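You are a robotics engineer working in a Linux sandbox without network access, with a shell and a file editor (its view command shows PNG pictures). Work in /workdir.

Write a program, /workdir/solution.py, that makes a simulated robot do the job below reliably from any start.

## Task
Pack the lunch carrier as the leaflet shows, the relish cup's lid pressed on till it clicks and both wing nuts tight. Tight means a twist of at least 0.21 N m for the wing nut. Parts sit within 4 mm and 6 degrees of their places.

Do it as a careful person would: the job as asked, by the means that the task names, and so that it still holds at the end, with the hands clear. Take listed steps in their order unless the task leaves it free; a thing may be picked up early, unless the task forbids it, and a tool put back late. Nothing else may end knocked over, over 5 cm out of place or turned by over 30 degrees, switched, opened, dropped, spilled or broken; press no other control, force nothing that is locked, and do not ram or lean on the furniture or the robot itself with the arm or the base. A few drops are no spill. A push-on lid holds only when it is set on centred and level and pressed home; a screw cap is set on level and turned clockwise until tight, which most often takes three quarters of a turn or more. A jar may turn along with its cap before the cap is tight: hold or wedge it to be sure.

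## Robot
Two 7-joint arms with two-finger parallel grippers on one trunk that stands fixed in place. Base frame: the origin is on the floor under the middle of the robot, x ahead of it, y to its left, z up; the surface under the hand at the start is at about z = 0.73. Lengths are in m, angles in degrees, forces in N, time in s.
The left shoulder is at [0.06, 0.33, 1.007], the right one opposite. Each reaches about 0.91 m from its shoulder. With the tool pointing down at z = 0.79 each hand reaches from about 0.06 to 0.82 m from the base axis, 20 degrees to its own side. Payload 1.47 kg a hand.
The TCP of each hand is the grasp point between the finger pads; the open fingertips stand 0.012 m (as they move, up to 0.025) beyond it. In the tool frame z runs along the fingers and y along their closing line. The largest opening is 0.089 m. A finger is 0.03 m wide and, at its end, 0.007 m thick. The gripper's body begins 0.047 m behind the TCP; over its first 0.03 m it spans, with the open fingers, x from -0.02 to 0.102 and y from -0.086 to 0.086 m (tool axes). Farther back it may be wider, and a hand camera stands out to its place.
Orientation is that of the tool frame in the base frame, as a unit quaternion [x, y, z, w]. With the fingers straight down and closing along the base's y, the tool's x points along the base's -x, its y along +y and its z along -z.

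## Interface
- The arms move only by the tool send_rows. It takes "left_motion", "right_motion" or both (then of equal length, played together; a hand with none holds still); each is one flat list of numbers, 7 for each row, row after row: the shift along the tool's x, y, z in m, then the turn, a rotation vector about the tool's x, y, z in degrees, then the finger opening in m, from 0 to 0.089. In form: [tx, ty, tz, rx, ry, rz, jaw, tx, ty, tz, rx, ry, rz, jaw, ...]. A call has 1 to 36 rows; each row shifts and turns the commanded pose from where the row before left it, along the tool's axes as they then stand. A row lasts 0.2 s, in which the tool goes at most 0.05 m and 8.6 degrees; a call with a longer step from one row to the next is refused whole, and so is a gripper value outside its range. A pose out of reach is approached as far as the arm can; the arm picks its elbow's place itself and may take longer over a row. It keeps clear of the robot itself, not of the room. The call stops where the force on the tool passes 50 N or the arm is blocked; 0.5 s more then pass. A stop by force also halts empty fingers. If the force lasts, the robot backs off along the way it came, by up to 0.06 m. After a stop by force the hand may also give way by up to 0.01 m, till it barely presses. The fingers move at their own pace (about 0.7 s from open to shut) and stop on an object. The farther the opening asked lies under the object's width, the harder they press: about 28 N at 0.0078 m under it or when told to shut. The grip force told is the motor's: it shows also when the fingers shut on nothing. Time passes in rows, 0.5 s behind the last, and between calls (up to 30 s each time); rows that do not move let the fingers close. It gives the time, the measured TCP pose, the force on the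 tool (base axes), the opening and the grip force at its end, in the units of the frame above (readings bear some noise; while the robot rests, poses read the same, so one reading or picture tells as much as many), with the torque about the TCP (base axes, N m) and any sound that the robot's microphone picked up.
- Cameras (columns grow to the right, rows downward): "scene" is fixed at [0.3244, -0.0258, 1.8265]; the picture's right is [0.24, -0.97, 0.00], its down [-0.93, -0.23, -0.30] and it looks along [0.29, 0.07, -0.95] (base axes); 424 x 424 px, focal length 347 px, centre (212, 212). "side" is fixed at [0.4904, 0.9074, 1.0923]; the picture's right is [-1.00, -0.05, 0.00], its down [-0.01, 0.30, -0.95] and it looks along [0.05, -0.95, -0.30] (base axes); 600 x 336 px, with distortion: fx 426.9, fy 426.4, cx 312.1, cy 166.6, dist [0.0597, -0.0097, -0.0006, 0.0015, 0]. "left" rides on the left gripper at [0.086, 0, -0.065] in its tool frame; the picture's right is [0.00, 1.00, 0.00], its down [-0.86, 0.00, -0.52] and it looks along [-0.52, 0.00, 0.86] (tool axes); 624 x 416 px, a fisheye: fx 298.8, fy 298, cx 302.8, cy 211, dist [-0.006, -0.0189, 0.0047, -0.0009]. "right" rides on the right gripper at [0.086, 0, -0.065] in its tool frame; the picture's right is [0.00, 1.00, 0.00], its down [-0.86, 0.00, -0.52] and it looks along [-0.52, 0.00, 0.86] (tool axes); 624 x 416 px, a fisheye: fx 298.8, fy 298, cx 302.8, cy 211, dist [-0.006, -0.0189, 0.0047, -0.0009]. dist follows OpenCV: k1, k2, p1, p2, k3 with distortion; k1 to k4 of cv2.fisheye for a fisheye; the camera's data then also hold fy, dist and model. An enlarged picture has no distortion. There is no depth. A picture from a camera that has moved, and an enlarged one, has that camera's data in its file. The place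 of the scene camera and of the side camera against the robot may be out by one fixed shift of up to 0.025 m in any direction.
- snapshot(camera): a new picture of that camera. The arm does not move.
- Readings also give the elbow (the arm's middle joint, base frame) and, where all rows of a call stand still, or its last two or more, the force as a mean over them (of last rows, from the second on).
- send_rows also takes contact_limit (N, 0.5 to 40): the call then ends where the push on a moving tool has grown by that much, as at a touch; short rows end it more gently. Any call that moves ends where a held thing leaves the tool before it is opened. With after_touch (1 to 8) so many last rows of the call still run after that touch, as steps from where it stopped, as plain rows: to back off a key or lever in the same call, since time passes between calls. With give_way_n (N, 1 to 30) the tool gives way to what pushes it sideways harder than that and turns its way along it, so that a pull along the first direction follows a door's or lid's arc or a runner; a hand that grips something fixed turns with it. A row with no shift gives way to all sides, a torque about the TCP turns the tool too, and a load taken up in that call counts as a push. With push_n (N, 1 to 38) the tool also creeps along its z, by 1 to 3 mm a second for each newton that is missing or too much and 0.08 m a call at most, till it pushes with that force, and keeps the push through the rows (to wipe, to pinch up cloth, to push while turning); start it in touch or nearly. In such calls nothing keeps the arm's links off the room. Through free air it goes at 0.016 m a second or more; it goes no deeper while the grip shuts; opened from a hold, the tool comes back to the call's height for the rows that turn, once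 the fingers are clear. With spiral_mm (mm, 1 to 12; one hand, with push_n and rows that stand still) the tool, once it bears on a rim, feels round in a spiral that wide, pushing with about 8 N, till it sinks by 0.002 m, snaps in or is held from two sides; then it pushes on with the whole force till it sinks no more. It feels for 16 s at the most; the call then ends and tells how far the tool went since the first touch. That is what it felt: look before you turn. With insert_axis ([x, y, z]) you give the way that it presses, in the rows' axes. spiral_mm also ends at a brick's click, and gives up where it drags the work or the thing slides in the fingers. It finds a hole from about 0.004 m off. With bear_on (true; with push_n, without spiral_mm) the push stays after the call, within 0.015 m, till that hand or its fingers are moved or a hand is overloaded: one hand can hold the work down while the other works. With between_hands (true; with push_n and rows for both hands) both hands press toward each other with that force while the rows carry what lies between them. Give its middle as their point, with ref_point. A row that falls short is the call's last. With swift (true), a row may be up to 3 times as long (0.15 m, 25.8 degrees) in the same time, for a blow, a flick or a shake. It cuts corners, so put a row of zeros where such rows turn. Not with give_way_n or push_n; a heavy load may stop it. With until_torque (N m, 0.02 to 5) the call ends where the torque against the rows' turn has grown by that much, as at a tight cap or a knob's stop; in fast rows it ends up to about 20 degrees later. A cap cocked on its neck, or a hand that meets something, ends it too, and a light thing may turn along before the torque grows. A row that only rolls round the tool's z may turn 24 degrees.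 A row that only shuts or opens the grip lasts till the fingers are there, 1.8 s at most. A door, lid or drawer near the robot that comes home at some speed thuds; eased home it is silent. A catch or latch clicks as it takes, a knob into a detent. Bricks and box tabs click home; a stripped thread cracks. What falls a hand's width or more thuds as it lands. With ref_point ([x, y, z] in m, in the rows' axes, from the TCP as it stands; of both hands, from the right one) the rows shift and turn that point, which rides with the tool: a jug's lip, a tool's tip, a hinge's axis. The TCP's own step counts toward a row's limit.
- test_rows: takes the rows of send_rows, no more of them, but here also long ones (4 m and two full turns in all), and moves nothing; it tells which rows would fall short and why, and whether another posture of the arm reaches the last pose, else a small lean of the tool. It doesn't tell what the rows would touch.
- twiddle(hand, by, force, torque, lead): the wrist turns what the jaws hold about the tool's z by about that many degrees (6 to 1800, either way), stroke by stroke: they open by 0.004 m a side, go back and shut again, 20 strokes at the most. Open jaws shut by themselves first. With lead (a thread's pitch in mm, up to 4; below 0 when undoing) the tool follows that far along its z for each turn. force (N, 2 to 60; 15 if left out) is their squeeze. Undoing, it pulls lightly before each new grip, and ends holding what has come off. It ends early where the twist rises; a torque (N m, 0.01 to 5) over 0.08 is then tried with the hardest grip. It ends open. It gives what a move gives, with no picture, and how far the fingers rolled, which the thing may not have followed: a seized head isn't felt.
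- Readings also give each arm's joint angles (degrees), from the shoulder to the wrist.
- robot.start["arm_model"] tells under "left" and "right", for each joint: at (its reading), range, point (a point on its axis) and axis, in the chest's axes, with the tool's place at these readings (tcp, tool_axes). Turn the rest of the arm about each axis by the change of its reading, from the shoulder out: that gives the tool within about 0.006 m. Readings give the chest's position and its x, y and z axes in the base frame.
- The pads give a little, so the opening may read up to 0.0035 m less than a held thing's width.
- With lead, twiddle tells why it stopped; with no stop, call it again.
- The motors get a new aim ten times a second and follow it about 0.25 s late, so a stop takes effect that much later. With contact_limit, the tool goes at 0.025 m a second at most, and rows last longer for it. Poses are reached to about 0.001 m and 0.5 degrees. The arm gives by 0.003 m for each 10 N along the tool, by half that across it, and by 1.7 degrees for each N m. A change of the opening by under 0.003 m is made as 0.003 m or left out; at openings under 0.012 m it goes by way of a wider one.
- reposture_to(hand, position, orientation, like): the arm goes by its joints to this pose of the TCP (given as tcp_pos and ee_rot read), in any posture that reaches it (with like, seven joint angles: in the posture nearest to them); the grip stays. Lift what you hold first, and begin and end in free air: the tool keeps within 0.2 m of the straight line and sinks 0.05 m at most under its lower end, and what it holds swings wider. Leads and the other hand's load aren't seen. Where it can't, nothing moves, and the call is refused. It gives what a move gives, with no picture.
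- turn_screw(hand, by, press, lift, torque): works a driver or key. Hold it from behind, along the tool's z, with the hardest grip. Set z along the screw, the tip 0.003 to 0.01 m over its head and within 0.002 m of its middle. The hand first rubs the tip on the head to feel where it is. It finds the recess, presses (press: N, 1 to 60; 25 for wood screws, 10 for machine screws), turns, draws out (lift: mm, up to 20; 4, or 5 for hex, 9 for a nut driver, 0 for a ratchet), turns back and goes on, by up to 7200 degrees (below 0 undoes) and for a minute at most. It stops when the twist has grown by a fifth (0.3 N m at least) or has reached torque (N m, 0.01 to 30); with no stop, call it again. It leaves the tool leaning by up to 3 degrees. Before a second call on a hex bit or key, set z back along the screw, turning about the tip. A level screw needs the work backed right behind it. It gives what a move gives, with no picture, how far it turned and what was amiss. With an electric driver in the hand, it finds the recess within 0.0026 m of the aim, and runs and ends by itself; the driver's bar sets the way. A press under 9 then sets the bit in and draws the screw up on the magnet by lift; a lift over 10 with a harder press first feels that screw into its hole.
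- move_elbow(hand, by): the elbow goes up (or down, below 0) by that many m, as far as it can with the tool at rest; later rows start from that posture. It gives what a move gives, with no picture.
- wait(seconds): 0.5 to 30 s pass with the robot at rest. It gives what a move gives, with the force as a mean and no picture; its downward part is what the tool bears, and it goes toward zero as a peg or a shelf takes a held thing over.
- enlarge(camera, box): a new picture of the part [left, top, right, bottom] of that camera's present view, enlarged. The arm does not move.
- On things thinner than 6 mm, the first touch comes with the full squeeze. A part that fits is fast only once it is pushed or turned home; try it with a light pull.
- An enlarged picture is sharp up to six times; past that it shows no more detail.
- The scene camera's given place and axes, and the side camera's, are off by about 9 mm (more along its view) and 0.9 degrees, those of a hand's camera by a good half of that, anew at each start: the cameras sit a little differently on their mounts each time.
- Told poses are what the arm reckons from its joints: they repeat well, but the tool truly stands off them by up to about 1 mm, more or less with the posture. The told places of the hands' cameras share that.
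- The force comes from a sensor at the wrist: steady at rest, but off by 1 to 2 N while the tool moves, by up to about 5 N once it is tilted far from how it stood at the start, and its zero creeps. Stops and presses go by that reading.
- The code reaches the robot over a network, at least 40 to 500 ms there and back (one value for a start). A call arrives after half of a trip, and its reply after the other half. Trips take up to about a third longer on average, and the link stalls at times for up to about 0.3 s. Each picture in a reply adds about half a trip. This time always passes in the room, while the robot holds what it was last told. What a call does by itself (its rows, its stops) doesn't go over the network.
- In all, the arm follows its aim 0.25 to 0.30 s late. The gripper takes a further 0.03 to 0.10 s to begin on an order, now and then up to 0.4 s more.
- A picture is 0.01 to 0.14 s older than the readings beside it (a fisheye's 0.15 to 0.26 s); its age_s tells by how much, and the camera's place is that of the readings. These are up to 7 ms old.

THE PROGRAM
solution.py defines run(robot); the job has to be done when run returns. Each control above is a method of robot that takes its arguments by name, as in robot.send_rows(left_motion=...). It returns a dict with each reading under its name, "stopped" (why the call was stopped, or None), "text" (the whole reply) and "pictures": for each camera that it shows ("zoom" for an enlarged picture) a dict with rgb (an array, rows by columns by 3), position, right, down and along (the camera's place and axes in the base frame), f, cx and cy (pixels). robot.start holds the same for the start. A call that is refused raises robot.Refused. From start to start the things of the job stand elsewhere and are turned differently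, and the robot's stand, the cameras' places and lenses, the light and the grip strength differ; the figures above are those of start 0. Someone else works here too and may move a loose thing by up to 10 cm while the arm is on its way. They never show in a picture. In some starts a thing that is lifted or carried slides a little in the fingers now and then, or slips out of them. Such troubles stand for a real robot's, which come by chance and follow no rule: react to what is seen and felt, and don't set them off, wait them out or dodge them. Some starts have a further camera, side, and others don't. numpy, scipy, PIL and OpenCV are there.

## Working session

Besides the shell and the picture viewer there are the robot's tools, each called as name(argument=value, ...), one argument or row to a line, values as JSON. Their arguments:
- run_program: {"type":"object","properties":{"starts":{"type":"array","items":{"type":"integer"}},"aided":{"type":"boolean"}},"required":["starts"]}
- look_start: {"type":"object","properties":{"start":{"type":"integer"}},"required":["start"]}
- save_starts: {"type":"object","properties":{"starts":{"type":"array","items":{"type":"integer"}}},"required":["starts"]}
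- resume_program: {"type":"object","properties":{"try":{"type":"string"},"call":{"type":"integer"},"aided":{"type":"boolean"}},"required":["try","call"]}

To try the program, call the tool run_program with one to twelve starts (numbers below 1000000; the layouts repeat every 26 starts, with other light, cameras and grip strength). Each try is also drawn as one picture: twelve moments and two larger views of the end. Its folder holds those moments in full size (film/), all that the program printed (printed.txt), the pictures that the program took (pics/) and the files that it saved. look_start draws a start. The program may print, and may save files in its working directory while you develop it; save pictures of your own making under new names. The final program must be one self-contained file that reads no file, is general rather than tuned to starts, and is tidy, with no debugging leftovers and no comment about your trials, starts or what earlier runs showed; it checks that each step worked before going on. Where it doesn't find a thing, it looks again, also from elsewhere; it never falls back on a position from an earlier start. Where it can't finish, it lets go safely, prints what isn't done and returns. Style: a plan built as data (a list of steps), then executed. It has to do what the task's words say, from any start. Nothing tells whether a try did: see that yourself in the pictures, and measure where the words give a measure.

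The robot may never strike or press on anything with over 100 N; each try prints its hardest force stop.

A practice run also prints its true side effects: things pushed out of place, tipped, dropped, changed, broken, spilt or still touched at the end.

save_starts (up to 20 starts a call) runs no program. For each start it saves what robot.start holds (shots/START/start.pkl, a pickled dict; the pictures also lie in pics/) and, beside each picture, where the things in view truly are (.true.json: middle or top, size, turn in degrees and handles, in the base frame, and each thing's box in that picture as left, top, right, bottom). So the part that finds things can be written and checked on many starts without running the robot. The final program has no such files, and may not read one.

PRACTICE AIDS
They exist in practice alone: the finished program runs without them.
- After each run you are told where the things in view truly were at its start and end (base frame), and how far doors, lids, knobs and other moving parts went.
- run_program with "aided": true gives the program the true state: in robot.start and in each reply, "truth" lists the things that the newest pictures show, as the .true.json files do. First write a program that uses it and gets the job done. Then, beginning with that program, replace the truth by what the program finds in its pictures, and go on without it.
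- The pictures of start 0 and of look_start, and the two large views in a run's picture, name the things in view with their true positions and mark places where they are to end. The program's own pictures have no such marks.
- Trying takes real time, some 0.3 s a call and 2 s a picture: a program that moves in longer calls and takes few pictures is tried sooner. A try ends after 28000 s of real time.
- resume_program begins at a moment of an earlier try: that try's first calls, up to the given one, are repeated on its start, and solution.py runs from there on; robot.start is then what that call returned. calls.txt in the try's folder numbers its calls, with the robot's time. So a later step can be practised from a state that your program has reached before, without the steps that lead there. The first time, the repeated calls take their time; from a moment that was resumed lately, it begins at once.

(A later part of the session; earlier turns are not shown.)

```bash
cd /workdir; cat src/50_job.py
```

```text
# ---------------------------------------------------------------- the job

LOOSE_PARTS = [FRAME, *PANS, HANDLE, PAN_LID, CUP, CUP_LID]
LID_TOP = 165  # mm from the foot of the frame to the top of the pan lid
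NUT_ENTRY = 4.6  # mm that a nut slips over the rod's tip before its thread takes
SEATED = 2.3 * MM
AROUND = list(0.8 * MM * np.array([0 * X, X, -X, Y, -Y, 0 * X]))
WING_OPENING, LAST_ROLL, FINAL_TURN = 0.016, 140, 70
TIGHT = 0.38  # N m, with a margin for the wrist sensor and the friction of the thread
SURVEY_SPOTS = [(0.62, 0.29), (0.62, 0.08), (0.62, 0.48), (0.52, 0.18), (0.52, 0.40), (0.68, 0.20)]


def hands_apart(A, B):
    """The least distance between two grippers."""
    points = carry(inv(A) @ B, HAND_SKIN)
    return min(solid.distance(points).min() for solid in BODY_SOLIDS + CAMERA_SOLIDS)


def crowding(hand, T, other, U):
    """0 if two arms keep well apart at these poses, and infinite if they would meet."""
    apart = np.linalg.norm(hand.bones(T)[:, None] - other.bones(U), axis=2).min()
    return max(0, 0.22 - apart) / 0.03 if apart > 0.14 else np.inf


def backed_off(T):
    return shifted(T, 0.006 * Z - 0.08 * T[:3, 2])


def foot_of(part, T):
    """The point under the middle of a part, at the height that it rests on."""
    points = carry(T, part.skin)
    return np.r_[(points.min(0) + points.max(0))[:2] / 2, points[:, 2].min()]


def sits(part, T, seat):
    """Whether a part at the pose T is on its seat. A nut that is anywhere near is on the rod, and that has moved."""
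    off, (aside, rise) = inv(seat) @ T, (9 * MM, 3 * MM) if part in NUTS else (3 * MM, 4 * MM)
    turned = len(part.marks) > 1 and abs(wrap(yaw_of(off), 180)) > 4
    return bool(np.linalg.norm(off[:2, 3]) < aside and abs(off[2, 3]) < rise and tilt_of(off) < 4 and not turned)


class Job:
    """places holds the pose of each part that is known, homes the point on which each last lay on the table.
    packed lists the parts that ride on the frame; aimed is the part on its way there, with its seat on the frame.
    tried lists the tool poses that were used on each part, so that another try goes another way."""

    def __init__(self, robot):
        self.robot = robot
        self.hands = [Hand(robot, "left"), Hand(robot, "right")]
        self.places, self.homes, self.aimed = {}, {}, None
        self.found, self.packed, self.centred, self.snug, self.fastened = [], [], [], [], []
        self.out, self.tried = [], []

    # Moving about.

    @property
    def ceiling(self):
        return TABLE_Z + (0.255 if HANDLE in self.packed else 0.222)

    def move(self, hand, goal):
        if hand not in self.out:
            self.out.append(hand)
        hand.go(hand.raised(hand.pose, self.ceiling), hand.raised(goal, self.ceiling))
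        if hand.twisted and not hand.load:
            hand.untwist_arm()
            hand.go(hand.raised(goal, self.ceiling))
        hand.lift_elbow()
        hand.go(goal)

    def travel(self, hand, goal):
        """Moves one hand, with the other out of the way."""
        for other in [h for h in self.out if h is not hand]:
            self.park(other)
        self.move(hand, goal)

    def park(self, hand):
        self.move(hand, hand.parked)
        self.out.remove(hand)

    def obstacles(self, without=()):
        return np.vstack([np.zeros((0, 3))] + [carry(T, part.skin) for part, T in self.places.items()
                                               if part not in without])

    def cramp(self, T, opening, obstacles, back=Z, margin=2 * MM):
        """How tight a fit it is for the hand to come to T from the direction back."""
        near = obstacles[np.linalg.norm(obstacles[:, :2] - T[:2, 3], axis=1) < 0.2]
        points = carry(inv(T), np.vstack([near - h * back for h in (0, 0.015, 0.04, 0.08)] + [[(9, 9, 9)]]))
        points = points[points[:, 2] < max(0.05, points[:, 2].min() + MM)]
        skin = carry(T, HAND_SKIN)
        room = min([s.distance(points).min() for s in finger_solids(opening) + BODY_SOLIDS + CAMERA_SOLIDS]
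                   + [skin[:, 2].min() - BOARD_Z - 0.005])
        overreach = max(0, skin[:, 0].max() - max(0.8, T[0, 3] + 0.04)) / 0.015
        return np.inf if room < margin else max(0, 1 - room / 0.02) ** 2 * 4 + overreach

    def easiest(self, hand, poses, opening, obstacles, rise, least=np.inf):
        """Of some tool poses, each to be reached from that much higher, the easiest: (effort, its index)."""
        strains, best = [max(hand.strain(T), hand.strain(shifted(T, rise * Z))) for T in poses], None
        for k in np.argsort(strains):
            if strains[k] < least and (effort := strains[k] + self.cramp(poses[k], opening, obstacles)) < least:
                least, best = effort, k
        return (np.inf, None) if best is None else (least, best)

    def choose(self, part, grips, goals, rise):
        """The hand and the grip that take the part to one of the goals with least effort, and that goal's index."""
        at, obstacles = self.locate(part), self.obstacles(without=[part])
        options, least, choice = grips(at), np.inf, None
        for g in options:
            g.cost += sum(p is part and gap(T, at @ g.at)[1] < 12 for p, T in self.tried)
        options = [(g.cost + hand.strain(at @ g.at), hand, g) for g in options for hand in self.hands]
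        for cost, hand, g in sorted(options, key=lambda option: option[0]):
            if cost < least:
                cost = g.cost + self.easiest(hand, [at @ g.at], g.opening, obstacles, 0.03, least - g.cost)[0]
            if cost < least:
                more, k = self.easiest(hand, [goal @ g.at for goal in goals], g.opening, obstacles, rise, least - cost)
                if k is not None:
                    least, choice = cost + more, (hand, g, k)
        if choice is None:
            raise OutOfReach(f"there is no free way to take the {part.name}")
        return choice

    # Looking.

    def calibrate(self, hand):
        for y in (0.32, 0.2, 0.42, 0.26):
            hand.jaw = 0.05
            self.travel(hand, hand.posed(np.array([0.52, y * hand.outward, 1.0]), -Z, 0))
            mount, quality = find_mount([hand.zoom([180, 190, 430, 416])])
            if quality > 0.8:
                hand.mount = mount
                return
        raise Trouble(f"the {hand.side} camera does not show its fingers clearly")

    def overlook(self, hand, place):
        """A wide picture, nearly straight down, with the TCP at that place."""
        hand.jaw = WIDE_OPEN
        self.travel(hand, pose(place, rot(Y, -20) @ rot(X, 180)))
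        return hand.wide()

    def seek(self, hand, view, part, z):
        """Searches a wide picture for a part at about the height z, and looks closer at what is small or may have
        fallen over: (match, pose)."""
        view.screens = [(other, T) for other, T in self.places.items() if other in self.packed + NUTS]
        if part in NUTS:
            fits = (nut_near(part, blob, self.look(hand, [blob], 0.03)) for blob in brass_blobs(view, z)[:5])
            return next((fit for fit in fits if fit[0] > 0.55), NO_FIT)
        if not (part.fallen and part in self.homes):
            return spot(part, view, z)
        most, best = 0, NO_FIT
        for rests in [[UPRIGHT]] + part.fallen:
            score, T = spot(part, view, z, rests)
            if score > 0.4:
                close = self.look(hand, carry(T, part.skin), 0.02)
                score, T = rest_near(part, T, close, z, rests)
                if score > 0.55 and right_colour(part, T, close):
                    evidence = (score - 0.45) * len(seen_outline(part, T, close))
                    most, best = (evidence, (score, T)) if evidence > most else (most, best)
        return best

    def survey(self, hand, where, parts):
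        """Looks over the table from one place for those of the parts that are not known."""
        view = self.overlook(hand, (where[0], 0.03 + where[1] * hand.outward, 1.0))
        for part in [p for p in parts if p not in self.places]:
            score, T = self.seek(hand, view, part, TABLE_Z if part is FRAME else BOARD_Z)
            if (score > (0.45 if part is FRAME else 0.55) and abs(T[1, 3] - view.eye[1]) < 0.36
                    and all(np.linalg.norm((T - other)[:2, 3]) > 0.02 for other in self.places.values())):
                self.places[part] = T

    def locate(self, part):
        for where in SURVEY_SPOTS:
            for hand in sorted(self.hands, key=lambda h: h not in self.out):
                if part not in self.places:
                    self.survey(hand, where, NUTS if part in NUTS else LOOSE_PARTS)
        if part not in self.places:
            raise Trouble(f"the {part.name} is nowhere to be seen")
        return self.places[part]

    @property
    def screens(self):
        return [(part, self.places[part]) for part in self.packed]

    def look(self, hand, points, margin=0.006):
        view = hand.look(points, margin)
        view.screens += self.screens
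        return view

    def measure(self, hand, part, guess, reach, swing=0):
        """Fits a part from close by, within reach (mm) of a guess: (match, pose)."""
        view = self.look(hand, carry(guess, part.skin), reach * MM)
        fit = near_fit(part, guess, view, reach, swing)
        return near_fit(part, guess, view, reach, 90) if fit[0] < 0.55 and part in NUTS else fit

    def sight(self, hand, part, reach):
        score, T = self.measure(hand, part, self.places[part], reach)
        if score < 0.55:
            raise Trouble(f"the {part.name} is no longer where it was")
        self.places[part] = T
        return T

    def check_hold(self, hand):
        view = self.look(hand, carry(hand.pose @ hand.hold, hand.load.skin), 0.01)
        score, T = hold_fit(hand.load, view.tool @ hand.hold, view)
        if score < 0.55 or not hand.grips_something:
            raise Trouble(f"the {hand.load.name} is not in the fingers as it was")
        hand.hold = inv(view.tool) @ T

    def vantage(self, hand, point, like):
        """A pose above everything, turned much as like is, from which the camera looks steeply down on a point."""
        options, around = [], point + 0.01 * grid(SIDES, SIDES, (-1, 0))
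        yaws = 0, -30, 30, -60, 60, -100, 100, -140, 140, 180
        for yaw, ahead, aside in grid(yaws, (0.062, 0.1), (0, -0.045, 0.045)):
            T = pose(like[:3, 3], rot(Z, yaw) @ like[:3, :3])
            T = hand.raised(shifted(T, flat(point - carry(T, (ahead, aside, 0)))), self.ceiling)
            if hand.sees(T, around, self.screens).all():
                slant = np.linalg.norm(unit(hand.lens(T).eye - point)[:2])
                options.append((hand.strain(T) / 3 + 2 * slant + abs(yaw) / 90, len(options), T))
        if not options or not np.isfinite(min(options)[0]):
            raise Trouble(f"the {hand.side} hand finds no place to look from")
        return min(options)[2]

    def sight_rod(self, hand, side, reach):
        tip = rod_tip(self.places[FRAME], side)
        view = self.look(hand, carry(tip, [(0, 0, 0), (0, 0, -0.02)]), (reach + 6) * MM)
        score, T = rod_near(tip, view, reach)
        if score < 0.38:
            raise Trouble("a rod is not where it was")
        return side, view.eye, T[:3, 3]

    def side_of(self, nut):
        return np.sign(carry(inv(self.places[FRAME]), self.places[nut][:3, 3])[0])

    def move_carrier(self, frame):
        by = frame @ inv(self.places[FRAME])
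        for part in [FRAME] + self.packed:
            self.places[part] = by @ self.places[part]
            if part in NUTS:
                self.places[part][:2, 3] = rod_tip(frame, self.side_of(part))[:2, 3]

    def follow(self, top, seen):
        """Moves the carrier as a whole so that a part at its top is where it was seen."""
        was = self.places[top]
        yaw = wrap(yaw_of(seen) - yaw_of(was), 180) if top.period else 0
        self.move_carrier(level(flat(seen[:3, 3]), yaw) @ pose(-flat(was[:3, 3])) @ self.places[FRAME])

    def find_carrier(self):
        """Finds the carrier by its widest part in view, and measures it by the part that was last threaded on."""
        hand = self.out[0]
        for ahead, aside in ((0, 0), (0, 0.08), (0, -0.08), (0.07, 0), (-0.07, 0)):
            x, y = self.places[FRAME][:2, 3]
            view = self.overlook(hand, (x - 0.05 + ahead, y + aside, 1.04))
            if self.check_landing(hand, view):
                return
            top = [part for part in [FRAME] + self.packed if part in [FRAME, *PANS, HANDLE]][-1]
            mark = PAN_LID if PAN_LID in self.packed else top
            for score, seen in (near_fit(mark, self.places[mark], view, 8), spot(mark, view, self.places[mark][2, 3])):
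                if score > 0.35:
                    before = dict(self.places)
                    self.follow(mark, seen)
                    score, seen = self.measure(hand, top, self.places[top], 4, swing=0 if mark is top else 90)
                    if score > 0.5:
                        return self.follow(top, seen)
                    self.places = before
        raise Trouble("the carrier is nowhere to be seen")

    def check_landing(self, hand, view):
        """Looks on the carrier for a part that got lost on its way there."""
        if not self.aimed or self.aimed[0] in self.places:
            return False
        part, seat = self.aimed[0], self.places[FRAME] @ self.aimed[1]
        top = min(seat[2, 3] + 8 * MM, self.places[FRAME][2, 3] + LID_TOP * MM)
        score, T = self.seek(hand, view, part, top) if part.fallen else NO_FIT
        if T is None:
            score, T = self.measure(hand, part, seat, 5 if part in NUTS else 24)
        if score > 0.55:
            self.places[part] = T
            if sits(part, T, seat):
                self.pack(part)
        return score > 0.55

    def fit_frame(self, sightings):
        frame, miss = frame_from(self.places[FRAME], sightings)
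        if miss > 0.8 * MM:
            raise Trouble("the rods do not stand where they should")
        self.move_carrier(frame)

    def find_rods(self, hand, over, known=False):
        """Measures the frame by its rod tips, with the hand turned much as at the pose over, and gives the side of
        the rod nearer to the camera. If the frame is known, it is enough that this rod is still in its place."""
        tips = {side: rod_tip(self.places[FRAME], side)[:3, 3] for side in SIDES}
        sides, sightings = sorted(SIDES, key=lambda side: -carry(inv(over), tips[side])[0]), []
        for side in sides:
            self.travel(hand, self.vantage(hand, tips[side], over))
            sightings.append(self.sight_rod(hand, side, 7))
            if known and np.linalg.norm(sightings[0][2] - tips[sides[0]]) < 1 * MM:
                return side
        self.fit_frame(sightings)
        return sides[0]

    # Handling.

    def holder(self, part):
        """The hand that carries a part on its way to the carrier, if any."""
< truncated lines 304-460 >
...oals = (goal for home in free for yaw in (0, 45, -45, 90, -90, 135, -135, 180)
                 if self.easiest(hand, [(goal := standing(home, yaw)) @ inv(hand.hold)], hand.grip.opening,
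                                 obstacles, 0.03)[0] < np.inf)
        self.put_down(hand, next(goals, standing(self.homes[part], 0)))

    def check_seat(self, hand, part, seat):
        if not sits(part, self.sight(hand, part, 3), seat):
            raise Trouble(f"the {part.name} does not sit as it should")
        self.pack(part)

    def pack(self, part):
        self.places[part], self.aimed = levelled(self.places[part]), None
        self.packed.append(part)

    def unpack(self, part):
        """No longer counts on a part being on its seat, so that the next look round checks it."""
        self.aimed = part, inv(self.places[FRAME]) @ self.places[part]
        self.packed.remove(part)

    def free_hands(self):
        """Takes the hands off the work, putting back whatever they still carry."""
        for hand in self.out[::-1]:
            hand.rest()
            hand.aim = hand.told
            if hand.load and hand.grips_something:
                self.lift_clear(hand)
                self.put_back(hand)
            elif hand.pose[2, 3] < self.ceiling or tilt_of(hand.pose) < 150:
                if hand.grips_something:
                    hand.set_jaw(hand.read("opening") + 0.012)
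                hand.load = None
                hand.go(hand.drawn_in(backed_off(hand.pose)), stride=8 * MM)
            hand.load = None

    def retire(self):
        self.free_hands()
        for hand in self.out[::-1]:
            self.park(hand)

    # The steps.

    def take_stock(self, frame):
        """With the hands free, looks anew for the loose parts and the carrier."""
        self.free_hands()
        self.places = {part: T for part, T in self.places.items() if part in [frame] + self.packed}
        for hand in self.hands:
            if hand.mount is CAMERA_MOUNT:
                self.calibrate(hand)
            self.survey(hand, SURVEY_SPOTS[0], LOOSE_PARTS)
        self.locate(frame)
        self.find_carrier()
        self.found.append(frame)

    def thread_on(self, part, grips, height):
        """Lowers a part over both rods till its foot is that high (mm) on the frame."""
        seats = [level(height * MM * Z, yaw) for yaw in (0, 180)]
        entry = (ROD_TOP - height) * MM - part.marks[0, 2]

        def tool(rise):
            return shifted(self.places[FRAME] @ seats[k], rise * Z) @ inv(hand.hold)

        goals, afresh = [self.places[FRAME] @ seat for seat in seats], not (self.holder(part) or self.has_fallen(part))
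        if afresh:
            hand, g, k = self.choose(part, grips, goals, entry + 0.025)
            self.find_rods(hand, shifted(goals[k], entry * Z) @ g.at)
        hand, k = self.fetch(part, grips, goals, entry + 0.025)
        near = self.find_rods(hand, tool(entry), known=afresh)
        self.travel(hand, hand.raised(tool(entry), self.ceiling))
        self.check_hold(hand)
        if not hand.feel(tool(entry + 0.011), 5, stride=5 * MM):
            raise Trouble(f"the {part.name} met something over the rods")
        asked = hand.line_up(tool(entry + 0.005), 0.7 * MM)
        if not hand.feel(shifted(asked, -0.017 * Z), 3, stride=1 * MM):
            raise Trouble(f"the {part.name} does not go over the rods")
        self.sight_rod(hand, near, 2)
        if self.lower(hand, tool, shifted(asked, -(entry + 0.005) * Z), [0 * X] * 2, 5, 4 * MM) > 8 * MM:
            raise Trouble(f"the {part.name} sticks on the rods")
        self.let_go(hand)
        self.check_seat(hand, part, self.places[FRAME] @ seats[k])

    def set_on(self, part, grips, support, height):
        """Sets a round part on the middle of another, with its foot that much (mm) higher than the other's."""
        def seat():
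            return level(self.places[support][:3, 3] + height * MM * Z, 20 * k)

        def tool(rise):
            return shifted(seat(), rise * Z) @ inv(hand.hold)

        goals = [level(self.places[support][:3, 3] + height * MM * Z, yaw) for yaw in range(0, 360, 20)]
        hand, k = self.fetch(part, grips, goals, 0.04)
        self.travel(hand, hand.drawn_in(tool(0.07)))
        try:
            self.sight(hand, support, 8)
        except Trouble:
            if support is CUP:
                self.unpack(CUP)
            raise
        hand.go(tool(0.04), tool(0.025))
        self.check_hold(hand)
        self.sight(hand, support, 2)
        asked = hand.line_up(tool(0.012), 0.5 * MM)
        if self.lower(hand, tool, shifted(asked, -0.012 * Z), AROUND, 3, 1 * MM) > 2 * SEATED:
            raise Trouble(f"the {part.name} does not go down to its seat")
        self.let_go(hand)
        self.check_seat(hand, part, seat())

    def press_home(self, lid):
        """Presses on the middle of a lid till it is heard to click."""
        hand, g, _ = self.choose(lid, fingertip_presses(11.1), [self.places[lid]], 0.03)

        def tool(rise):
            return shifted(levelled(self.places[lid]), rise * Z) @ g.at

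        def clicked():
            return any(word in sound for h in self.hands for sound in h.heard for word in ("snap", "click"))

        hand.jaw = 0
        self.unpack(lid)
        self.travel(hand, tool(0.04))
        self.sight(hand, lid, 4)
        asked = hand.line_up(tool(0.005), 1 * MM)
        hand.bear_on(tool(0), 40, until=clicked)
        hand.go(shifted(asked, -0.006 * Z), tool(0.04), stride=4 * MM)
        if not clicked():
            raise Trouble(f"the {lid.name} does not click")
        self.pack(lid)
        self.fastened.append(lid)

    def centre(self, cup, lid, grips, pan):
        """Measures a closed cup against its pan from above and, if it has wandered, shifts it back by its lid."""
        hand, middle = self.out[0], self.places[pan][:3, 3] + 0.05 * Z
        for _ in range(4):
            self.travel(hand, self.vantage(hand, middle, hand.posed(middle, -Z, 0)))
            off = flat(carry(self.sight(hand, pan, 4), 41 * MM * Z) - carry(self.sight(hand, lid, 24), 11 * MM * Z))
            self.places[cup][:2, 3] = self.places[lid][:2, 3]
            if np.linalg.norm(off) < 2 * MM:
                return self.centred.append(cup)
            hand = self.grasp(lid, grips, [shifted(self.places[lid], off)], 0.03)
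            start = hand.pose
            hand.go(shifted(start, 3 * MM * Z), shifted(start, off + 3 * MM * Z), stride=2 * MM)
            hand.feel(shifted(start, off - 2 * MM * Z), 3, stride=1 * MM)
            self.let_go(hand)
        raise Trouble(f"the {cup.name} does not stay in the middle of the {pan.name}")

    def two_views(self, hand, tip, near):
        """Two poses close to the pose near from which the camera sees a rod's tip from different sides."""
        obstacles, around, options = self.obstacles(), tip + 3 * MM * grid(SIDES, SIDES, (-2, 1)), []
        for shift in grid(span(0.03, 0.015), span(0.03, 0.015), (0, 0.015, 0.03, 0.045)):
            T = shifted(near, shift)
            if hand.sees(T, around, self.screens).all():
                effort = hand.strain(T) + self.cramp(T, hand.grip.opening, obstacles) + shift[2] / 0.045
                effort += sum(part is ROD and gap(T, P)[0] < 0.012 for part, P in self.tried)
                options.append((T, hand.lens(T).eye - tip, effort))
        pairs = [(a[2] + b[2] + 60 / (1 + angle_between(a[1], b[1])), a[0], b[0])
                 for a, b in itertools.combinations(options, 2)]
        effort, *poses = min(pairs, key=lambda pair: pair[0], default=[np.inf])
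        if not np.isfinite(effort):
            raise Trouble(f"the {hand.side} hand finds no place to look from")
        return poses

    def start_nut(self, nut):
        """Sets a nut on a free rod, so deep that the thread keeps it."""
        taken = [self.side_of(other) for other in NUTS if other in self.packed]
        seats = [level(np.array([side * ROD_X, 0, ROD_TOP - NUT_ENTRY]) * MM, yaw)
                 for side in SIDES if side not in taken for yaw in range(0, 360, 15)]

        def tool(rise):
            return shifted(self.places[FRAME] @ seats[k], rise * Z) @ inv(hand.hold)

        goals = [self.places[FRAME] @ seat for seat in seats]
        try:
            hand, k = self.fetch(nut, wing_grips(least_bite=1.6), goals, 0.03)
        except OutOfReach:
            self.aimed = None
            self.put_back(self.pick(nut, moving_grips, [self.locate(nut)], 0.04))
            hand, k = self.fetch(nut, wing_grips(least_bite=0.5), goals, 0.03)
        side, sightings = np.sign(seats[k][0, 3]), []
        self.travel(hand, hand.raised(tool(0.03), self.ceiling))
        for T in self.two_views(hand, rod_tip(self.places[FRAME], side)[:3, 3], tool(0.025)):
            if not (hand.feel(shifted(T, 0.01 * Z), 6, stride=5 * MM) and hand.feel(T, 6, stride=5 * MM)):
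                raise Trouble(f"the {hand.side} hand met something beside the rod")
            self.tried.append((ROD, T))
            sightings.append(self.sight_rod(hand, side, 5))
        self.fit_frame(sightings)
        hand.go(tool(0.025), stride=8 * MM)
        self.check_hold(hand)
        asked = hand.line_up(tool(0.009), 0.4 * MM)
        if self.lower(hand, tool, shifted(asked, -0.009 * Z), AROUND, 3, 1 * MM, beyond=2 * MM) > SEATED:
            raise Trouble(f"the {nut.name} does not slip over the rod's tip")
        self.let_go(hand)
        self.check_seat(hand, nut, self.places[FRAME] @ seats[k])

    def wing_poses(self, hand, nut):
        """The poses in which a hand holds a nut on its rod with room to turn it, the most room first."""
        at = levelled(self.places[nut])
        poses = [at @ g.at for g in face_grips(at)]
        return sorted([T for T in poses if -LAST_ROLL <= hand.roll(T) < LAST_ROLL - FINAL_TURN], key=hand.roll)

    def take_wings(self, hand, nut, like):
        """From just over a nut on its rod, measures it and closes the fingers on its wings."""
        at = levelled(self.sight(hand, nut, 5))
        T = min([at @ g.at for g in face_grips(at)], key=lambda T: gap(T, like)[1])
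        asked = hand.line_up(shifted(T, 0.011 * Z), 0.9 * MM)
        if not hand.feel(shifted(asked, -0.011 * Z), 5):
            raise Trouble(f"the fingers met something on their way round the {nut.name}")
        hand.set_jaw(0)
        if not 2 * MM < hand.read("opening") < 7 * MM:
            raise Trouble(f"the fingers do not lie on the wings of the {nut.name}")
        return inv(hand.pose) @ at

    def leave_wings(self, hand, nut, hold):
        self.places[nut] = hand.pose @ hold
        hand.set_jaw(WING_OPENING)
        hand.go(shifted(hand.pose, 0.02 * Z), stride=8 * MM)

    def run_down(self, nut):
        """Spins a nut down, half a turn at a time, till it meets the handle."""
        hand = min(self.hands, key=lambda h: h.strain(h.posed(self.places[nut][:3, 3] + 0.055 * Z, -Z, 0)))
        hand.jaw = WING_OPENING
        self.travel(hand, shifted(self.wing_poses(hand, nut)[0], 0.02 * Z))
        strokes = []
        while len(strokes) < 20 and strokes.count(False) < 3:
            hold = self.take_wings(hand, nut, hand.pose)
            strokes.append(hand.roll_by(min(180, LAST_ROLL - hand.roll(hand.pose)), 10, until_torque=0.13))
            self.leave_wings(hand, nut, hold)
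            if not strokes[-1] and (self.places[nut] - self.places[FRAME])[2, 3] < (ROD_TOP - NUT_ENTRY - 2.5) * MM:
                self.snug.append(nut)
                return self.find_carrier()
            hand.roll_by(hand.roll(self.wing_poses(hand, nut)[0]) - hand.roll(hand.pose), 20)
        raise Trouble(f"the {nut.name} does not come down on the handle")

    def pair_for(self, nut):
        """The hand that turns a nut and its pose; the other hand and a pose in which it bears on the pan lid."""
        lid = level(self.places[PAN_LID][:3, 3], yaw_of(self.places[FRAME]))
        presses, options = [lid @ T for T in leaning_presses()], []
        obstacles = self.obstacles(without=[PAN_LID, RED, CUP, CUP_LID])
        for turner, holder in itertools.permutations(self.hands):
            strains = [holder.strain(T) + holder.strain(backed_off(T)) for T in presses]
            for turning in self.wing_poses(turner, nut):
                options += [(turner.strain(turning) + strain / 2, turner, turning, holder, T)
                            for strain, T in zip(strains, presses)]
        least, choice = np.inf, None
        for effort, turner, turning, holder, T in sorted(options, key=lambda option: option[0]):
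            if effort < least:
                effort += crowding(turner, turning, holder, T)
            if effort < least:
                room = min(hands_apart(turning @ turn(Z, a), T) for a in (0, FINAL_TURN / 2, FINAL_TURN))
                effort += max(0, 0.05 - room) / 0.015 if room > 0.02 else np.inf
            for rise in (0.006, 0):
                if effort < least:
                    effort += self.cramp(shifted(T, rise * Z), 0, obstacles, -T[:3, 2], 7 * MM) / 2
            if effort < least:
                least, choice = effort, (turner, turning, holder, T)
        if choice is None:
            raise Trouble(f"the hands find no room to turn the {nut.name} and hold the carrier")
        return choice

    def held_stroke(self, nut):
        """Turns a nut on, with the other hand holding the carrier down, as far as there is room; True once tight.
        If it goes on by much, the other nut may have come slack and no longer counts as tight."""
        turner, turning, holder, press = self.pair_for(nut)
        turner.jaw, holder.jaw = WING_OPENING, 0
        self.travel(turner, shifted(turning, 0.02 * Z))
        self.sight(turner, nut, 5)
        self.move(holder, backed_off(press))
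        if not holder.feel(shifted(press, 0.006 * Z), 5, stride=5 * MM):
            raise Trouble(f"the {holder.side} hand met something over the pan lid")
        holder.bear_on(press, 14)
        turner.rest()
        zero, twists = turner.read("wrist_torque")[2], [0, 0]
        hold = self.take_wings(turner, nut, turning)
        while (min(twists[-2:]) < TIGHT and len(twists) < 70 and turner.roll(turner.pose) < LAST_ROLL
               and hands_apart(turner.pose @ turn(Z, 4), press) > 0.015):
            turner.roll_by(4, 2)
            twists.append(turner.read("wrist_torque")[2] - zero)
        if len(twists) > 10:
            self.fastened = [part for part in self.fastened if part not in NUTS]
        self.leave_wings(turner, nut, hold)
        holder.go(shifted(press, 0.006 * Z), backed_off(press), stride=8 * MM)
        self.park(holder)
        return min(twists[-2:]) >= TIGHT

    def tighten(self, nut):
        for _ in range(5):
            tight = self.held_stroke(nut)
            self.find_carrier()
            if tight:
                return self.fastened.append(nut)
        raise Trouble(f"the {nut.name} turns on without getting tight")
```

```bash
cd /workdir; cat src/40_hand.py src/45_grips.py src/60_plan.py
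```

```text
# ---------------------------------------------------------------- the arms

DOWN = turn(Y, 180)
UPPER_ARM, FOREARM, WRIST_BACK, WRIST_OFFSET = 0.298, 0.351, 0.247, 0.076
LONGEST, ROLL_RANGE = 0.638, 150
EASY_POSTURE = [12, -21, -30, 124, -11, 74, 10]
HAND_SKIN = np.vstack([solid.skin(0.03) for solid in BODY_SOLIDS + CAMERA_SOLIDS])


class Trouble(Exception):
    """Something did not go as it should."""


class OutOfReach(Trouble):
    """The arms cannot get to where they would have to."""


class Hand:
    """One arm with its gripper and camera. Poses are those of the TCP, as that camera's data reckon them.
    load is the part in the fingers, hold its pose in the tool's axes, attitude a pose in which it can be set down."""

    def __init__(self, robot, side):
        self.robot, self.side, self.state = robot, side, robot.start
        model = robot.start["arm_model"][side]
        self.shoulder = np.add(robot.start["chest position"], model["point"][0])
        self.wrist_sense = np.sign(np.dot(model["axis"][6], model["tool_axes"][2]))
        self.outward = np.sign(self.shoulder[1])
        self.bias, self.mount, self.jaw = np.eye(4), CAMERA_MOUNT, WIDE_OPEN
        self.aim, self.rested = self.told, False
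        self.load, self.hold, self.grip, self.attitude = None, None, None, None
        self.heard = []
        self.blank = View(robot.start["pictures"][side], CAMERA_MOUNT, WIDE_OPEN)

    def order(self, control, **arguments):
        self.state = control(**arguments)
        self.heard += re.findall("heard: (.*)", self.state["text"])

    def read(self, name):
        return np.array(self.state[f"{self.side}_{name}"])

    @property
    def told(self):
        return pose(self.read("tcp_pos"), Rotation.from_quat(self.read("ee_rot")).as_matrix())

    @property
    def pose(self):
        return self.bias @ self.told

    @property
    def grips_something(self):
        return self.read("opening") > 1.2 * MM and self.read("grasp_force") > 2

    @property
    def twisted(self):
        """Whether the shoulder has wound itself up toward the stops of its joints."""
        return np.abs(self.read("joint angles")[[0, 2]]).max() > 110

    @property
    def parked(self):
        return self.posed(np.array([0.42, 0.48 * self.outward, 1.03]), -Z, 0)

    # What the arm can reach, reckoned with its elbow up.

    def arm(self, place, along):
        """For a TCP and a tool axis: the distance from shoulder to wrist, the forearm's direction, the elbow."""
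        flange = place - WRIST_BACK * along - self.shoulder
        forearm = unit(flange)
        for _ in range(3):
            wrist = flange - WRIST_OFFSET * unit(forearm - along * (forearm @ along))
            length, across = np.linalg.norm(wrist), np.cross(Z, wrist)
            bend = np.degrees(np.arccos(min(1, (length ** 2 + FOREARM ** 2 - UPPER_ARM ** 2) / (2 * length * FOREARM))))
            forearm = rot(across, bend + 12.7) @ unit(wrist)
        return length, forearm, self.shoulder + wrist - FOREARM * rot(across, -12.7) @ forearm

    def roll(self, T):
        """The angle of the wrist's last joint at a pose."""
        forearm = self.arm(T[:3, 3], T[:3, 2])[1]
        return np.degrees(np.arctan2(-forearm @ T[:3, 1], forearm @ T[:3, 0]))

    def posed(self, place, along, roll):
        forearm = self.arm(place, along)[1]
        x = rot(along, roll) @ unit(forearm - along * (forearm @ along))
        return pose(place, np.c_[x, np.cross(along, x), along])

    def strain(self, T):
        """0 for an easy pose, growing toward the arm's limits, and infinite beyond them."""
        along = T[:3, 2]
        length, forearm, _ = self.arm(T[:3, 3], along)
        bend, roll = angle_between(forearm, along), abs(self.roll(T))
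        swivel = angle_between(np.cross(forearm, along), np.cross(forearm, -Z))
        ahead = (T[:3, 3] - WRIST_BACK * along)[0]
        if not (0.3 < length < LONGEST and 25 < bend < 135 and roll < ROLL_RANGE and swivel < 140 and ahead > 0.26):
            return np.inf
        return (max(0, length - 0.6) / 0.04 + max(0, 50 - bend) / 20 + max(0, swivel - 90) / 30
                + max(0, 0.36 - ahead) / 0.08 + 0.5 * (roll / ROLL_RANGE) ** 4)

    def bones(self, T):
        """Points along the arm, from the elbow to the gripper's body."""
        elbow, flange = self.arm(T[:3, 3], T[:3, 2])[2], T[:3, 3] - WRIST_BACK * T[:3, 2]
        return np.vstack([np.linspace(elbow, flange, 8), np.linspace(flange, T[:3, 3] - 0.1 * T[:3, 2], 4)])

    def drawn_in(self, T):
        """The pose, drawn toward the shoulder as far as it takes to reach it."""
        for _ in range(100):
            if self.arm(T[:3, 3], T[:3, 2])[0] < LONGEST - 0.004:
                return T
            T = shifted(T, 0.003 * unit(flat(self.shoulder - T[:3, 3])))
        raise OutOfReach(f"the {self.side} arm is too short")

    def raised(self, T, ceiling):
        """A pose over T at which the hand and its load are above the ceiling."""
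        points = np.vstack([HAND_SKIN, grid([-0.016, 0.016], [-0.05, 0.05], [0.025])]
                           + ([carry(self.hold, self.load.skin)] if self.load else []))
        return self.drawn_in(shifted(T, max(0, ceiling - carry(T, points)[:, 2].min()) * Z))

    # Moving.

    def send(self, poses, **options):
        """Plays one row for each pose; False if the robot stopped on the way."""
        rows, self.rested = [], False
        for T in poses:
            T = inv(self.bias) @ T
            step, self.aim = untwist(inv(self.aim) @ T), T
            rows.append([*step[:3], *np.degrees(step[3:]), self.jaw])
        for first in range(0, len(rows), 36):
            motion = {f"{self.side}_motion": np.ravel(rows[first:first + 36]).tolist()}
            self.order(self.robot.send_rows, **motion, **options)
            if self.state["stopped"]:
                self.aim = self.told
                return False
        return True

    def way(self, goals, stride):
        """Poses from the present aim through the goals, easing in and out, with the wrist kept off its stop."""
        poses, A = [], self.bias @ self.aim
        joint = self.wrist_sense * self.read("joint angles")[6]
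        roll = joint + wrap(self.roll(A) - joint)
        for B in goals:
            distance, angle = gap(A, B)
            end = self.roll(B) if angle > 20 else roll + wrap(self.roll(B) - roll)
            fewest = 1 + int(max(distance / stride, angle / 6, abs(end - roll) / 6))
            for count in range(fewest, 4 * fewest + 10):
                shares = np.linspace(0, 1, count + 1)[1:]
                shares -= 0.1 * np.sin(2 * np.pi * shares) * (count > 3)
                leg = [self.posed(A[:3, 3] + s * (B[:3, 3] - A[:3, 3]), unit(A[:3, 2] + s * (B[:3, 2] - A[:3, 2])),
                                  roll + s * (end - roll)) for s in shares]
                if all(np.less(gap(P, Q), (0.048, 8.4)).all() for P, Q in zip([A] + leg, leg)):
                    break
            else:
                raise OutOfReach(f"the {self.side} wrist finds no smooth way")
            poses, A, roll = poses + leg, B, end
        return poses

    def go(self, *goals, stride=0.028):
        if not self.send(self.way(goals, stride)):
            raise Trouble(f"the {self.side} arm was stopped: {self.state['stopped']}")
        if gap(self.told, self.aim)[0] > 0.008:
            self.rest()
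            if gap(self.told, self.aim)[0] > 0.005:
                self.aim = self.told

    def feel(self, goal, limit, stride=2 * MM):
        """Goes to a pose unless the hand or its load touches something first; True if it got there."""
        return self.send(self.way([goal], stride), contact_limit=limit)

    def line_up(self, goal, tolerance):
        """Comes down to a pose, making up for the friction in the joints; gives the pose that it had to ask for."""
        asked, marks = goal, carry(self.hold, self.load.marks) if self.load else np.zeros((1, 3))
        for _ in range(5):
            self.go(shifted(asked, 6 * MM * Z), asked, stride=4 * MM)
            self.rest()
            miss = np.linalg.norm((carry(goal, marks) - carry(self.pose, marks))[:, :2], axis=1).max()
            if miss < tolerance:
                break
            asked = asked @ blend(np.eye(4), inv(self.pose) @ goal, 0.7)
        if miss > 2.5 * MM:
            raise Trouble(f"the {self.side} arm does not get to where it is aimed")
        return asked

    def bear_on(self, surface, force, until=lambda: False):
        """Comes down on what is at about that pose and presses it with a force, pushing it to neither side."""
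        self.rest()
        zero = self.read("force")
        if self.feel(shifted(surface, -0.006 * Z), 3, stride=1 * MM):
            raise Trouble(f"the {self.side} hand finds nothing to press on")
        for _ in range(30):
            felt = self.read("force") - zero
            if felt[2] > force or until():
                return
            if self.pose[2, 3] < surface[2, 3] - 0.008:
                break
            self.send([shifted(self.bias @ self.aim, np.r_[0.5 * felt[:2], -2] * MM)])
        raise Trouble(f"what the {self.side} hand presses on gives way")

    def roll_by(self, degrees, step, **options):
        """Turns the fingers about their own axis, clockwise if they point down."""
        start = self.bias @ self.aim
        angles = np.linspace(0, degrees, 1 + int(np.ceil(abs(degrees) / step)))[1:]
        return self.send([start @ turn(Z, a) for a in angles], **options)

    def set_jaw(self, opening):
        self.jaw = float(np.clip(opening, 0, WIDE_OPEN))
        self.send([self.bias @ self.aim])

    def close(self, grip):
        self.grip = grip
        self.set_jaw(grip.shut)
        if self.read("grasp_force") < 10:
            self.set_jaw(grip.shut - 3.2 * MM)

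    def untwist_arm(self):
        """Brings the joints back to an easy posture, in the free air beside the work."""
        for rise in (0.05, 0.12):
            if self.twisted:
                self.go(shifted(self.parked, rise * Z))
                with contextlib.suppress(self.robot.Refused):
                    self.order(self.robot.reposture_to, hand=self.side, position=self.read("tcp_pos").tolist(),
                               orientation=self.read("ee_rot").tolist(), like=EASY_POSTURE)
                self.aim = self.told

    def lift_elbow(self):
        low = self.arm(self.pose[:3, 3], self.pose[:3, 2])[2][2] - self.read("elbow")[2]
        if low > 0.025:
            self.order(self.robot.move_elbow, hand=self.side, by=float(low))
            self.rested = False

    def rest(self):
        for _ in range(6):
            if self.rested:
                break
            before = self.told
            self.order(self.robot.wait, seconds=0.5)
            self.rested = np.less(gap(before, self.told), (0.3 * MM, 0.15)).all()

    # Looking.

    def view(self, picture):
        view = View(picture, self.mount, float(self.read("opening")))
        self.bias = view.tool @ inv(self.told)
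        view.screens = [(self.load, view.tool @ self.hold)] if self.load else []
        return view

    def wide(self):
        self.rest()
        return self.view(self.robot.snapshot(camera=self.side)["pictures"][self.side])

    def zoom(self, box):
        self.rest()
        return self.view(self.robot.enlarge(camera=self.side, box=[int(v) for v in box])["pictures"]["zoom"])

    def lens(self, T):
        """What the camera would take in with the tool at T."""
        lens = self.blank
        lens.tool, lens.camera, lens.opening = T, T @ self.mount, float(self.read("opening"))
        lens.screens = [(self.load, T @ self.hold)] if self.load else []
        return lens

    def sees(self, T, points, screens):
        lens = self.lens(T)
        lens.screens += screens
        return lens.clear(points) & lens.inside(lens.project(points), 40)

    def look(self, points, margin=0.006):
        """An enlarged picture of the points and what is round them."""
        self.rest()
        lens = self.lens(self.pose)
        seen = carry(inv(lens.camera), points)
        slopes = np.clip(seen[:, :2] / np.maximum(seen[:, 2:], 0.01), (-1.4, -0.85), (1.4, 0.85))
        half = max(0.17, np.ptp(slopes, axis=0).max() / 2 + margin / max(0.05, seen[:, 2].mean()))
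        square = (slopes.min(0) + slopes.max(0)) / 2 + half * grid(SIDES, SIDES)
        corners = np.sort(lens.project(carry(lens.camera, np.c_[square, np.ones(4)])), axis=0)
        return self.zoom([*np.clip(corners[1], 0, lens.size - 40), *np.clip(corners[2], 40, lens.size)])


# ---------------------------------------------------------------- ways to hold the parts

@dataclass(eq=False)
class Grip:
    """The tool's pose in a part's axes, the openings to come with and to hold by, and how unwelcome it is.
    sink is how far the fingers may go on down, to touch what the part lies on."""

    at: np.ndarray
    opening: float
    shut: float
    cost: float
    sink: float


def tool_at(tip, yaw, lean=0, roll=0):
    """Fingers down at tip (mm), closing along y turned by yaw. A lean above 0 tips them so that the camera rises;
    a roll lifts one finger."""
    return level(np.array(tip) * MM, yaw) @ DOWN @ turn(Y, lean) @ turn(X, roll)


def grip(tool, width, spare, squeeze, cost=0.0, depth=0.0, sink=0.0):
    """A grip with the fingertips depth beyond the pose tool, on something of that width (all in mm)."""
    at = tool @ pose((0, 0, depth * MM - fingertip(width * MM)))
    return Grip(at, (width + 2 * spare) * MM, max(0, width - squeeze) * MM, cost, sink * MM)


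def wall_grips(at):
    """Grips on a pan's wall, about midway between its lugs."""
    return [grip(tool_at(rot(Z, side + off) @ (54, 0, 29), side + off + flip, lean), 4, 9, 10,
                 abs(off) / 30 + abs(lean) / 20)
            for side, off, flip, lean in grid((90, 270), (0, -15, 15, -30, 30), (-90, 90), (0, -8, 8))]


def round_grips(height, width, spare, squeeze):
    """Grips across an upright round part, with the fingertips at that height."""
    return lambda at: [grip(tool_at(rot(Z, yaw) @ (aside, 0, height + 0.27 * abs(lean)), yaw, lean),
                            width, spare, squeeze, abs(lean) / 20 + abs(aside) / 8)
                       for yaw, lean, aside in grid(range(0, 360, 20), (0, -8, 8, -16, 16), (0, -10, 10))]


def wood_grips(at):
    """Grips across the wooden bar of an upright handle."""
    return [grip(tool_at((0, 0, 72), yaw, lean, roll), 14.8, 10, 10, (abs(lean) + abs(roll)) / 20, depth=20)
            for yaw, lean, roll in grid((0, 180), (0, -10, 10, -20, 20), (0, -10, 10, -20, 20))]


def from_above(at, tools, *sizes, **options):
    """Grips on a fallen part in those of some tool poses that point steeply down, and that leave the part's top
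    free of the gripper and its camera."""
    slants = [angle_between(at[:3, :3] @ T[:3, 2], -Z) for T in tools]
    return [grip(T, *sizes, slant / 30, **options) for T, slant in zip(tools, slants)
            if slant < 30 and T[2, 2] > 0.12 * T[2, 0] + 0.11]


def rim_grips(part, width, heights):
    """Grips across a round part that lies upside down or on its side, with the fingertips at these two heights."""
    tools = [turn(Z, spin) @ inv(rests[0]) @ tool_at((0, 0, height + 0.27 * abs(lean)), yaw, lean)
             for rests, height in zip(part.fallen, heights)
             for spin, yaw, lean in grid(range(0, 360, 12), (90, 270), span(24, 8))]
    return lambda at: from_above(at, tools, width, 4, 3)


def hoop_grips(at):
    """Grips across the hoop of a handle that lies on its side."""
    tools = [tool_at((0, 0, 56), yaw, lean) for yaw, lean in grid((90, 270), span(120, 7.5))]
    return from_above(at, tools, 66, 9, 10, depth=3, sink=5)


def face_grips(at):
    """Grips on the flat of an upright nut's wings."""
    return [grip(tool_at((0, 0, 10.5), yaw), 3.8, 6, 4) for yaw in (0, 180)]


def fingertip_presses(height):
    """The shut fingers standing on the middle of a part of that height."""
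    return lambda at: [grip(tool_at((0, 0, height), yaw), 0, 0, 0) for yaw in range(0, 360, 20)]


def leaning_presses():
    """Tool poses in which the shut fingers lean in from the side and touch the pan lid beside its knob."""
    tips = np.vstack([solid.skin() for solid in finger_solids(0) if solid.high[2] > 0.01])
    poses = [turn(Z, around) @ pose(0.04 * X) @ turn(Z, aside) @ turn(Y, lean) @ grip(tool_at(0 * Z, spin), 0, 0, 0).at
             for around, aside, lean, spin in grid(range(0, 360, 15), span(50, 25), (55, 68), (0, 90, 180, 270))]
    return [shifted(T, (8 * MM - carry(T, tips)[:, 2].min()) * Z) for T in poses]


def pinches(at, base, width, faces, widest_lean, least_bite):
    """Grips on a nut, however it lies, about as at the tool pose base. With the fingertips just clear of the boards,
    beside which it may lie, the pads reach least_bite over a point of each of the faces (all in mm)."""
    up, grips = at[2, :3], []
    floor = (NUTS[0].skin @ up).min()
    step = BOARD_Z - TABLE_Z if at[2, 3] + floor < (BOARD_Z + TABLE_Z) / 2 else 0
    corners = np.vstack([grid((-15.8, 15.8), np.multiply(SIDES, width / 2 + out), [back])
                         for out, back in ((7, 0), (12, -0.9))]) * MM
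    for flip, lean, roll, aside in grid((0, 180), span(widest_lean, 7.5), span(18, 6), (-8, 0, 8)):
        tool = base @ turn(Z, flip) @ turn(Y, lean) @ turn(X, roll) @ pose(aside * MM * X)
        steep = -tool[:3, 2] @ up
        if steep > 0.84:
            depth = min(7, ((carry(tool, corners) @ up).min() - floor - step - 1 * MM) / steep / MM)
            under_pads = [carry(inv(tool), face * MM) / MM for face in faces]
            bite = depth - max(points[np.abs(points[:, 0]) < 15, 2].min(initial=99) for points in under_pads)
            if bite > least_bite:
                cost = max(0, 4 - bite) + (roll / 18) ** 2 + 6 * (1 - steep) + abs(aside) / 80
                grips.append(grip(tool, width, 5, 8 if width > 14 else width, cost, depth, sink=5 + step / MM))
    return grips


def wing_grips(least_bite):
    """Grips across a nut's wing tips that leave its foot free."""
    ends = [grid([16 * side], (-1.9, 1.9), (10, 14)) for side in SIDES]
    return lambda at: pinches(at, tool_at((0, 0, 12), 90), 32, ends, 112.5, least_bite)


def moving_grips(at):
    """Grips that will do to move a nut: across its wing tips, from its foot to its wing tops, or on its flats."""
    foot = np.vstack([arc(0, 6, 12)[:, :3] / MM, grid((-10, 10), (-1.9, 1.9), [0])])
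    tops = grid((-12, 12), (-1.9, 1.9), [18.7])
    flats, least_bite = grid((-12, 12), [0], (8, 14)), 1 - (BOARD_Z - TABLE_Z) / MM
    return (wing_grips(least_bite)(at) + pinches(at, tool_at((0, 0, 12), 0), 14, [flats], 180, least_bite)
            + pinches(at, pose(9.35 * MM * Z, rot(X, 90)), 18.7, [foot, tops], 180, least_bite))


CUP_GRIPS, CUP_LID_GRIPS, KNOB_GRIPS = round_grips(8, 46, 4, 3), round_grips(2, 53, 4, 3), round_grips(11, 24.8, 8, 10)
FALLEN_GRIPS = {CUP: rim_grips(CUP, 46, (6, 16)), CUP_LID: rim_grips(CUP_LID, 53, (2.5, 19)), HANDLE: hoop_grips}


# ---------------------------------------------------------------- the plan

@dataclass(eq=False)
class Step:
    """action(job, part, *details) has worked once the part is in the job's list that outcome names."""

    text: str
    action: object
    part: Shape
    outcome: str = "packed"
    details: tuple = ()

    def done(self, job):
        return self.part in getattr(job, self.outcome)


PLAN = [
    Step("look over the table and find the frame", Job.take_stock, FRAME, "found"),
    Step("thread the blue pan on the rods", Job.thread_on, BLUE, details=(wall_grips, 7)),
    Step("thread the yellow pan on the rods", Job.thread_on, YELLOW, details=(wall_grips, 45)),
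    Step("thread the green pan on the rods", Job.thread_on, GREEN, details=(wall_grips, 83)),
    Step("thread the red pan on the rods", Job.thread_on, RED, details=(wall_grips, 121)),
    Step("set the relish cup in the red pan", Job.set_on, CUP, details=(CUP_GRIPS, RED, 8)),
    Step("set the lid on the relish cup", Job.set_on, CUP_LID, details=(CUP_LID_GRIPS, CUP, 16)),
    Step("press the relish cup's lid home", Job.press_home, CUP_LID, "fastened"),
    Step("centre the relish cup in the red pan", Job.centre, CUP, "centred", (CUP_LID, CUP_LID_GRIPS, RED)),
    Step("set the pan lid on the red pan", Job.set_on, PAN_LID, details=(KNOB_GRIPS, RED, 36.5)),
    Step("thread the handle on the rods", Job.thread_on, HANDLE, details=(wood_grips, 155)),
    Step("set the first wing nut on a rod", Job.start_nut, NUTS[0]),
    Step("spin the first wing nut down", Job.run_down, NUTS[0], "snug"),
    Step("set the second wing nut on the other rod", Job.start_nut, NUTS[1]),
    Step("spin the second wing nut down", Job.run_down, NUTS[1], "snug"),
    Step("tighten the first wing nut", Job.tighten, NUTS[0], "fastened"),
    Step("tighten the second wing nut", Job.tighten, NUTS[1], "fastened"),
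]

ATTEMPTS = 8


def run(robot):
    """Carries out the first step that is not done, again and again. After a trouble that is the look round,
    unless the part is still in the hand and gets one more try from there."""
    job, failures = Job(robot), []
    for _ in range(ATTEMPTS * len(PLAN)):
        step = next((step for step in PLAN if not step.done(job)), None)
        if step is None or failures.count(step) == ATTEMPTS:
            break
        try:
            step.action(job, step.part, *step.details)
        except (Trouble, robot.Refused) as trouble:
            print(f"Could not {step.text}: {trouble}.")
            failures.append(step)
            if failures.count(step) % 2 == 0 or not job.holder(step.part):
                job.found.clear()
    for _ in range(ATTEMPTS):
        try:
            job.retire()
            break
        except (Trouble, robot.Refused) as trouble:
            print(f"Could not take the hands away: {trouble}.")
    undone = [step.text for step in PLAN[1:] if not step.done(job)]
    print(f"Not done: {'; '.join(undone)}." if undone else "The carrier is packed and both wing nuts are tight.")
```

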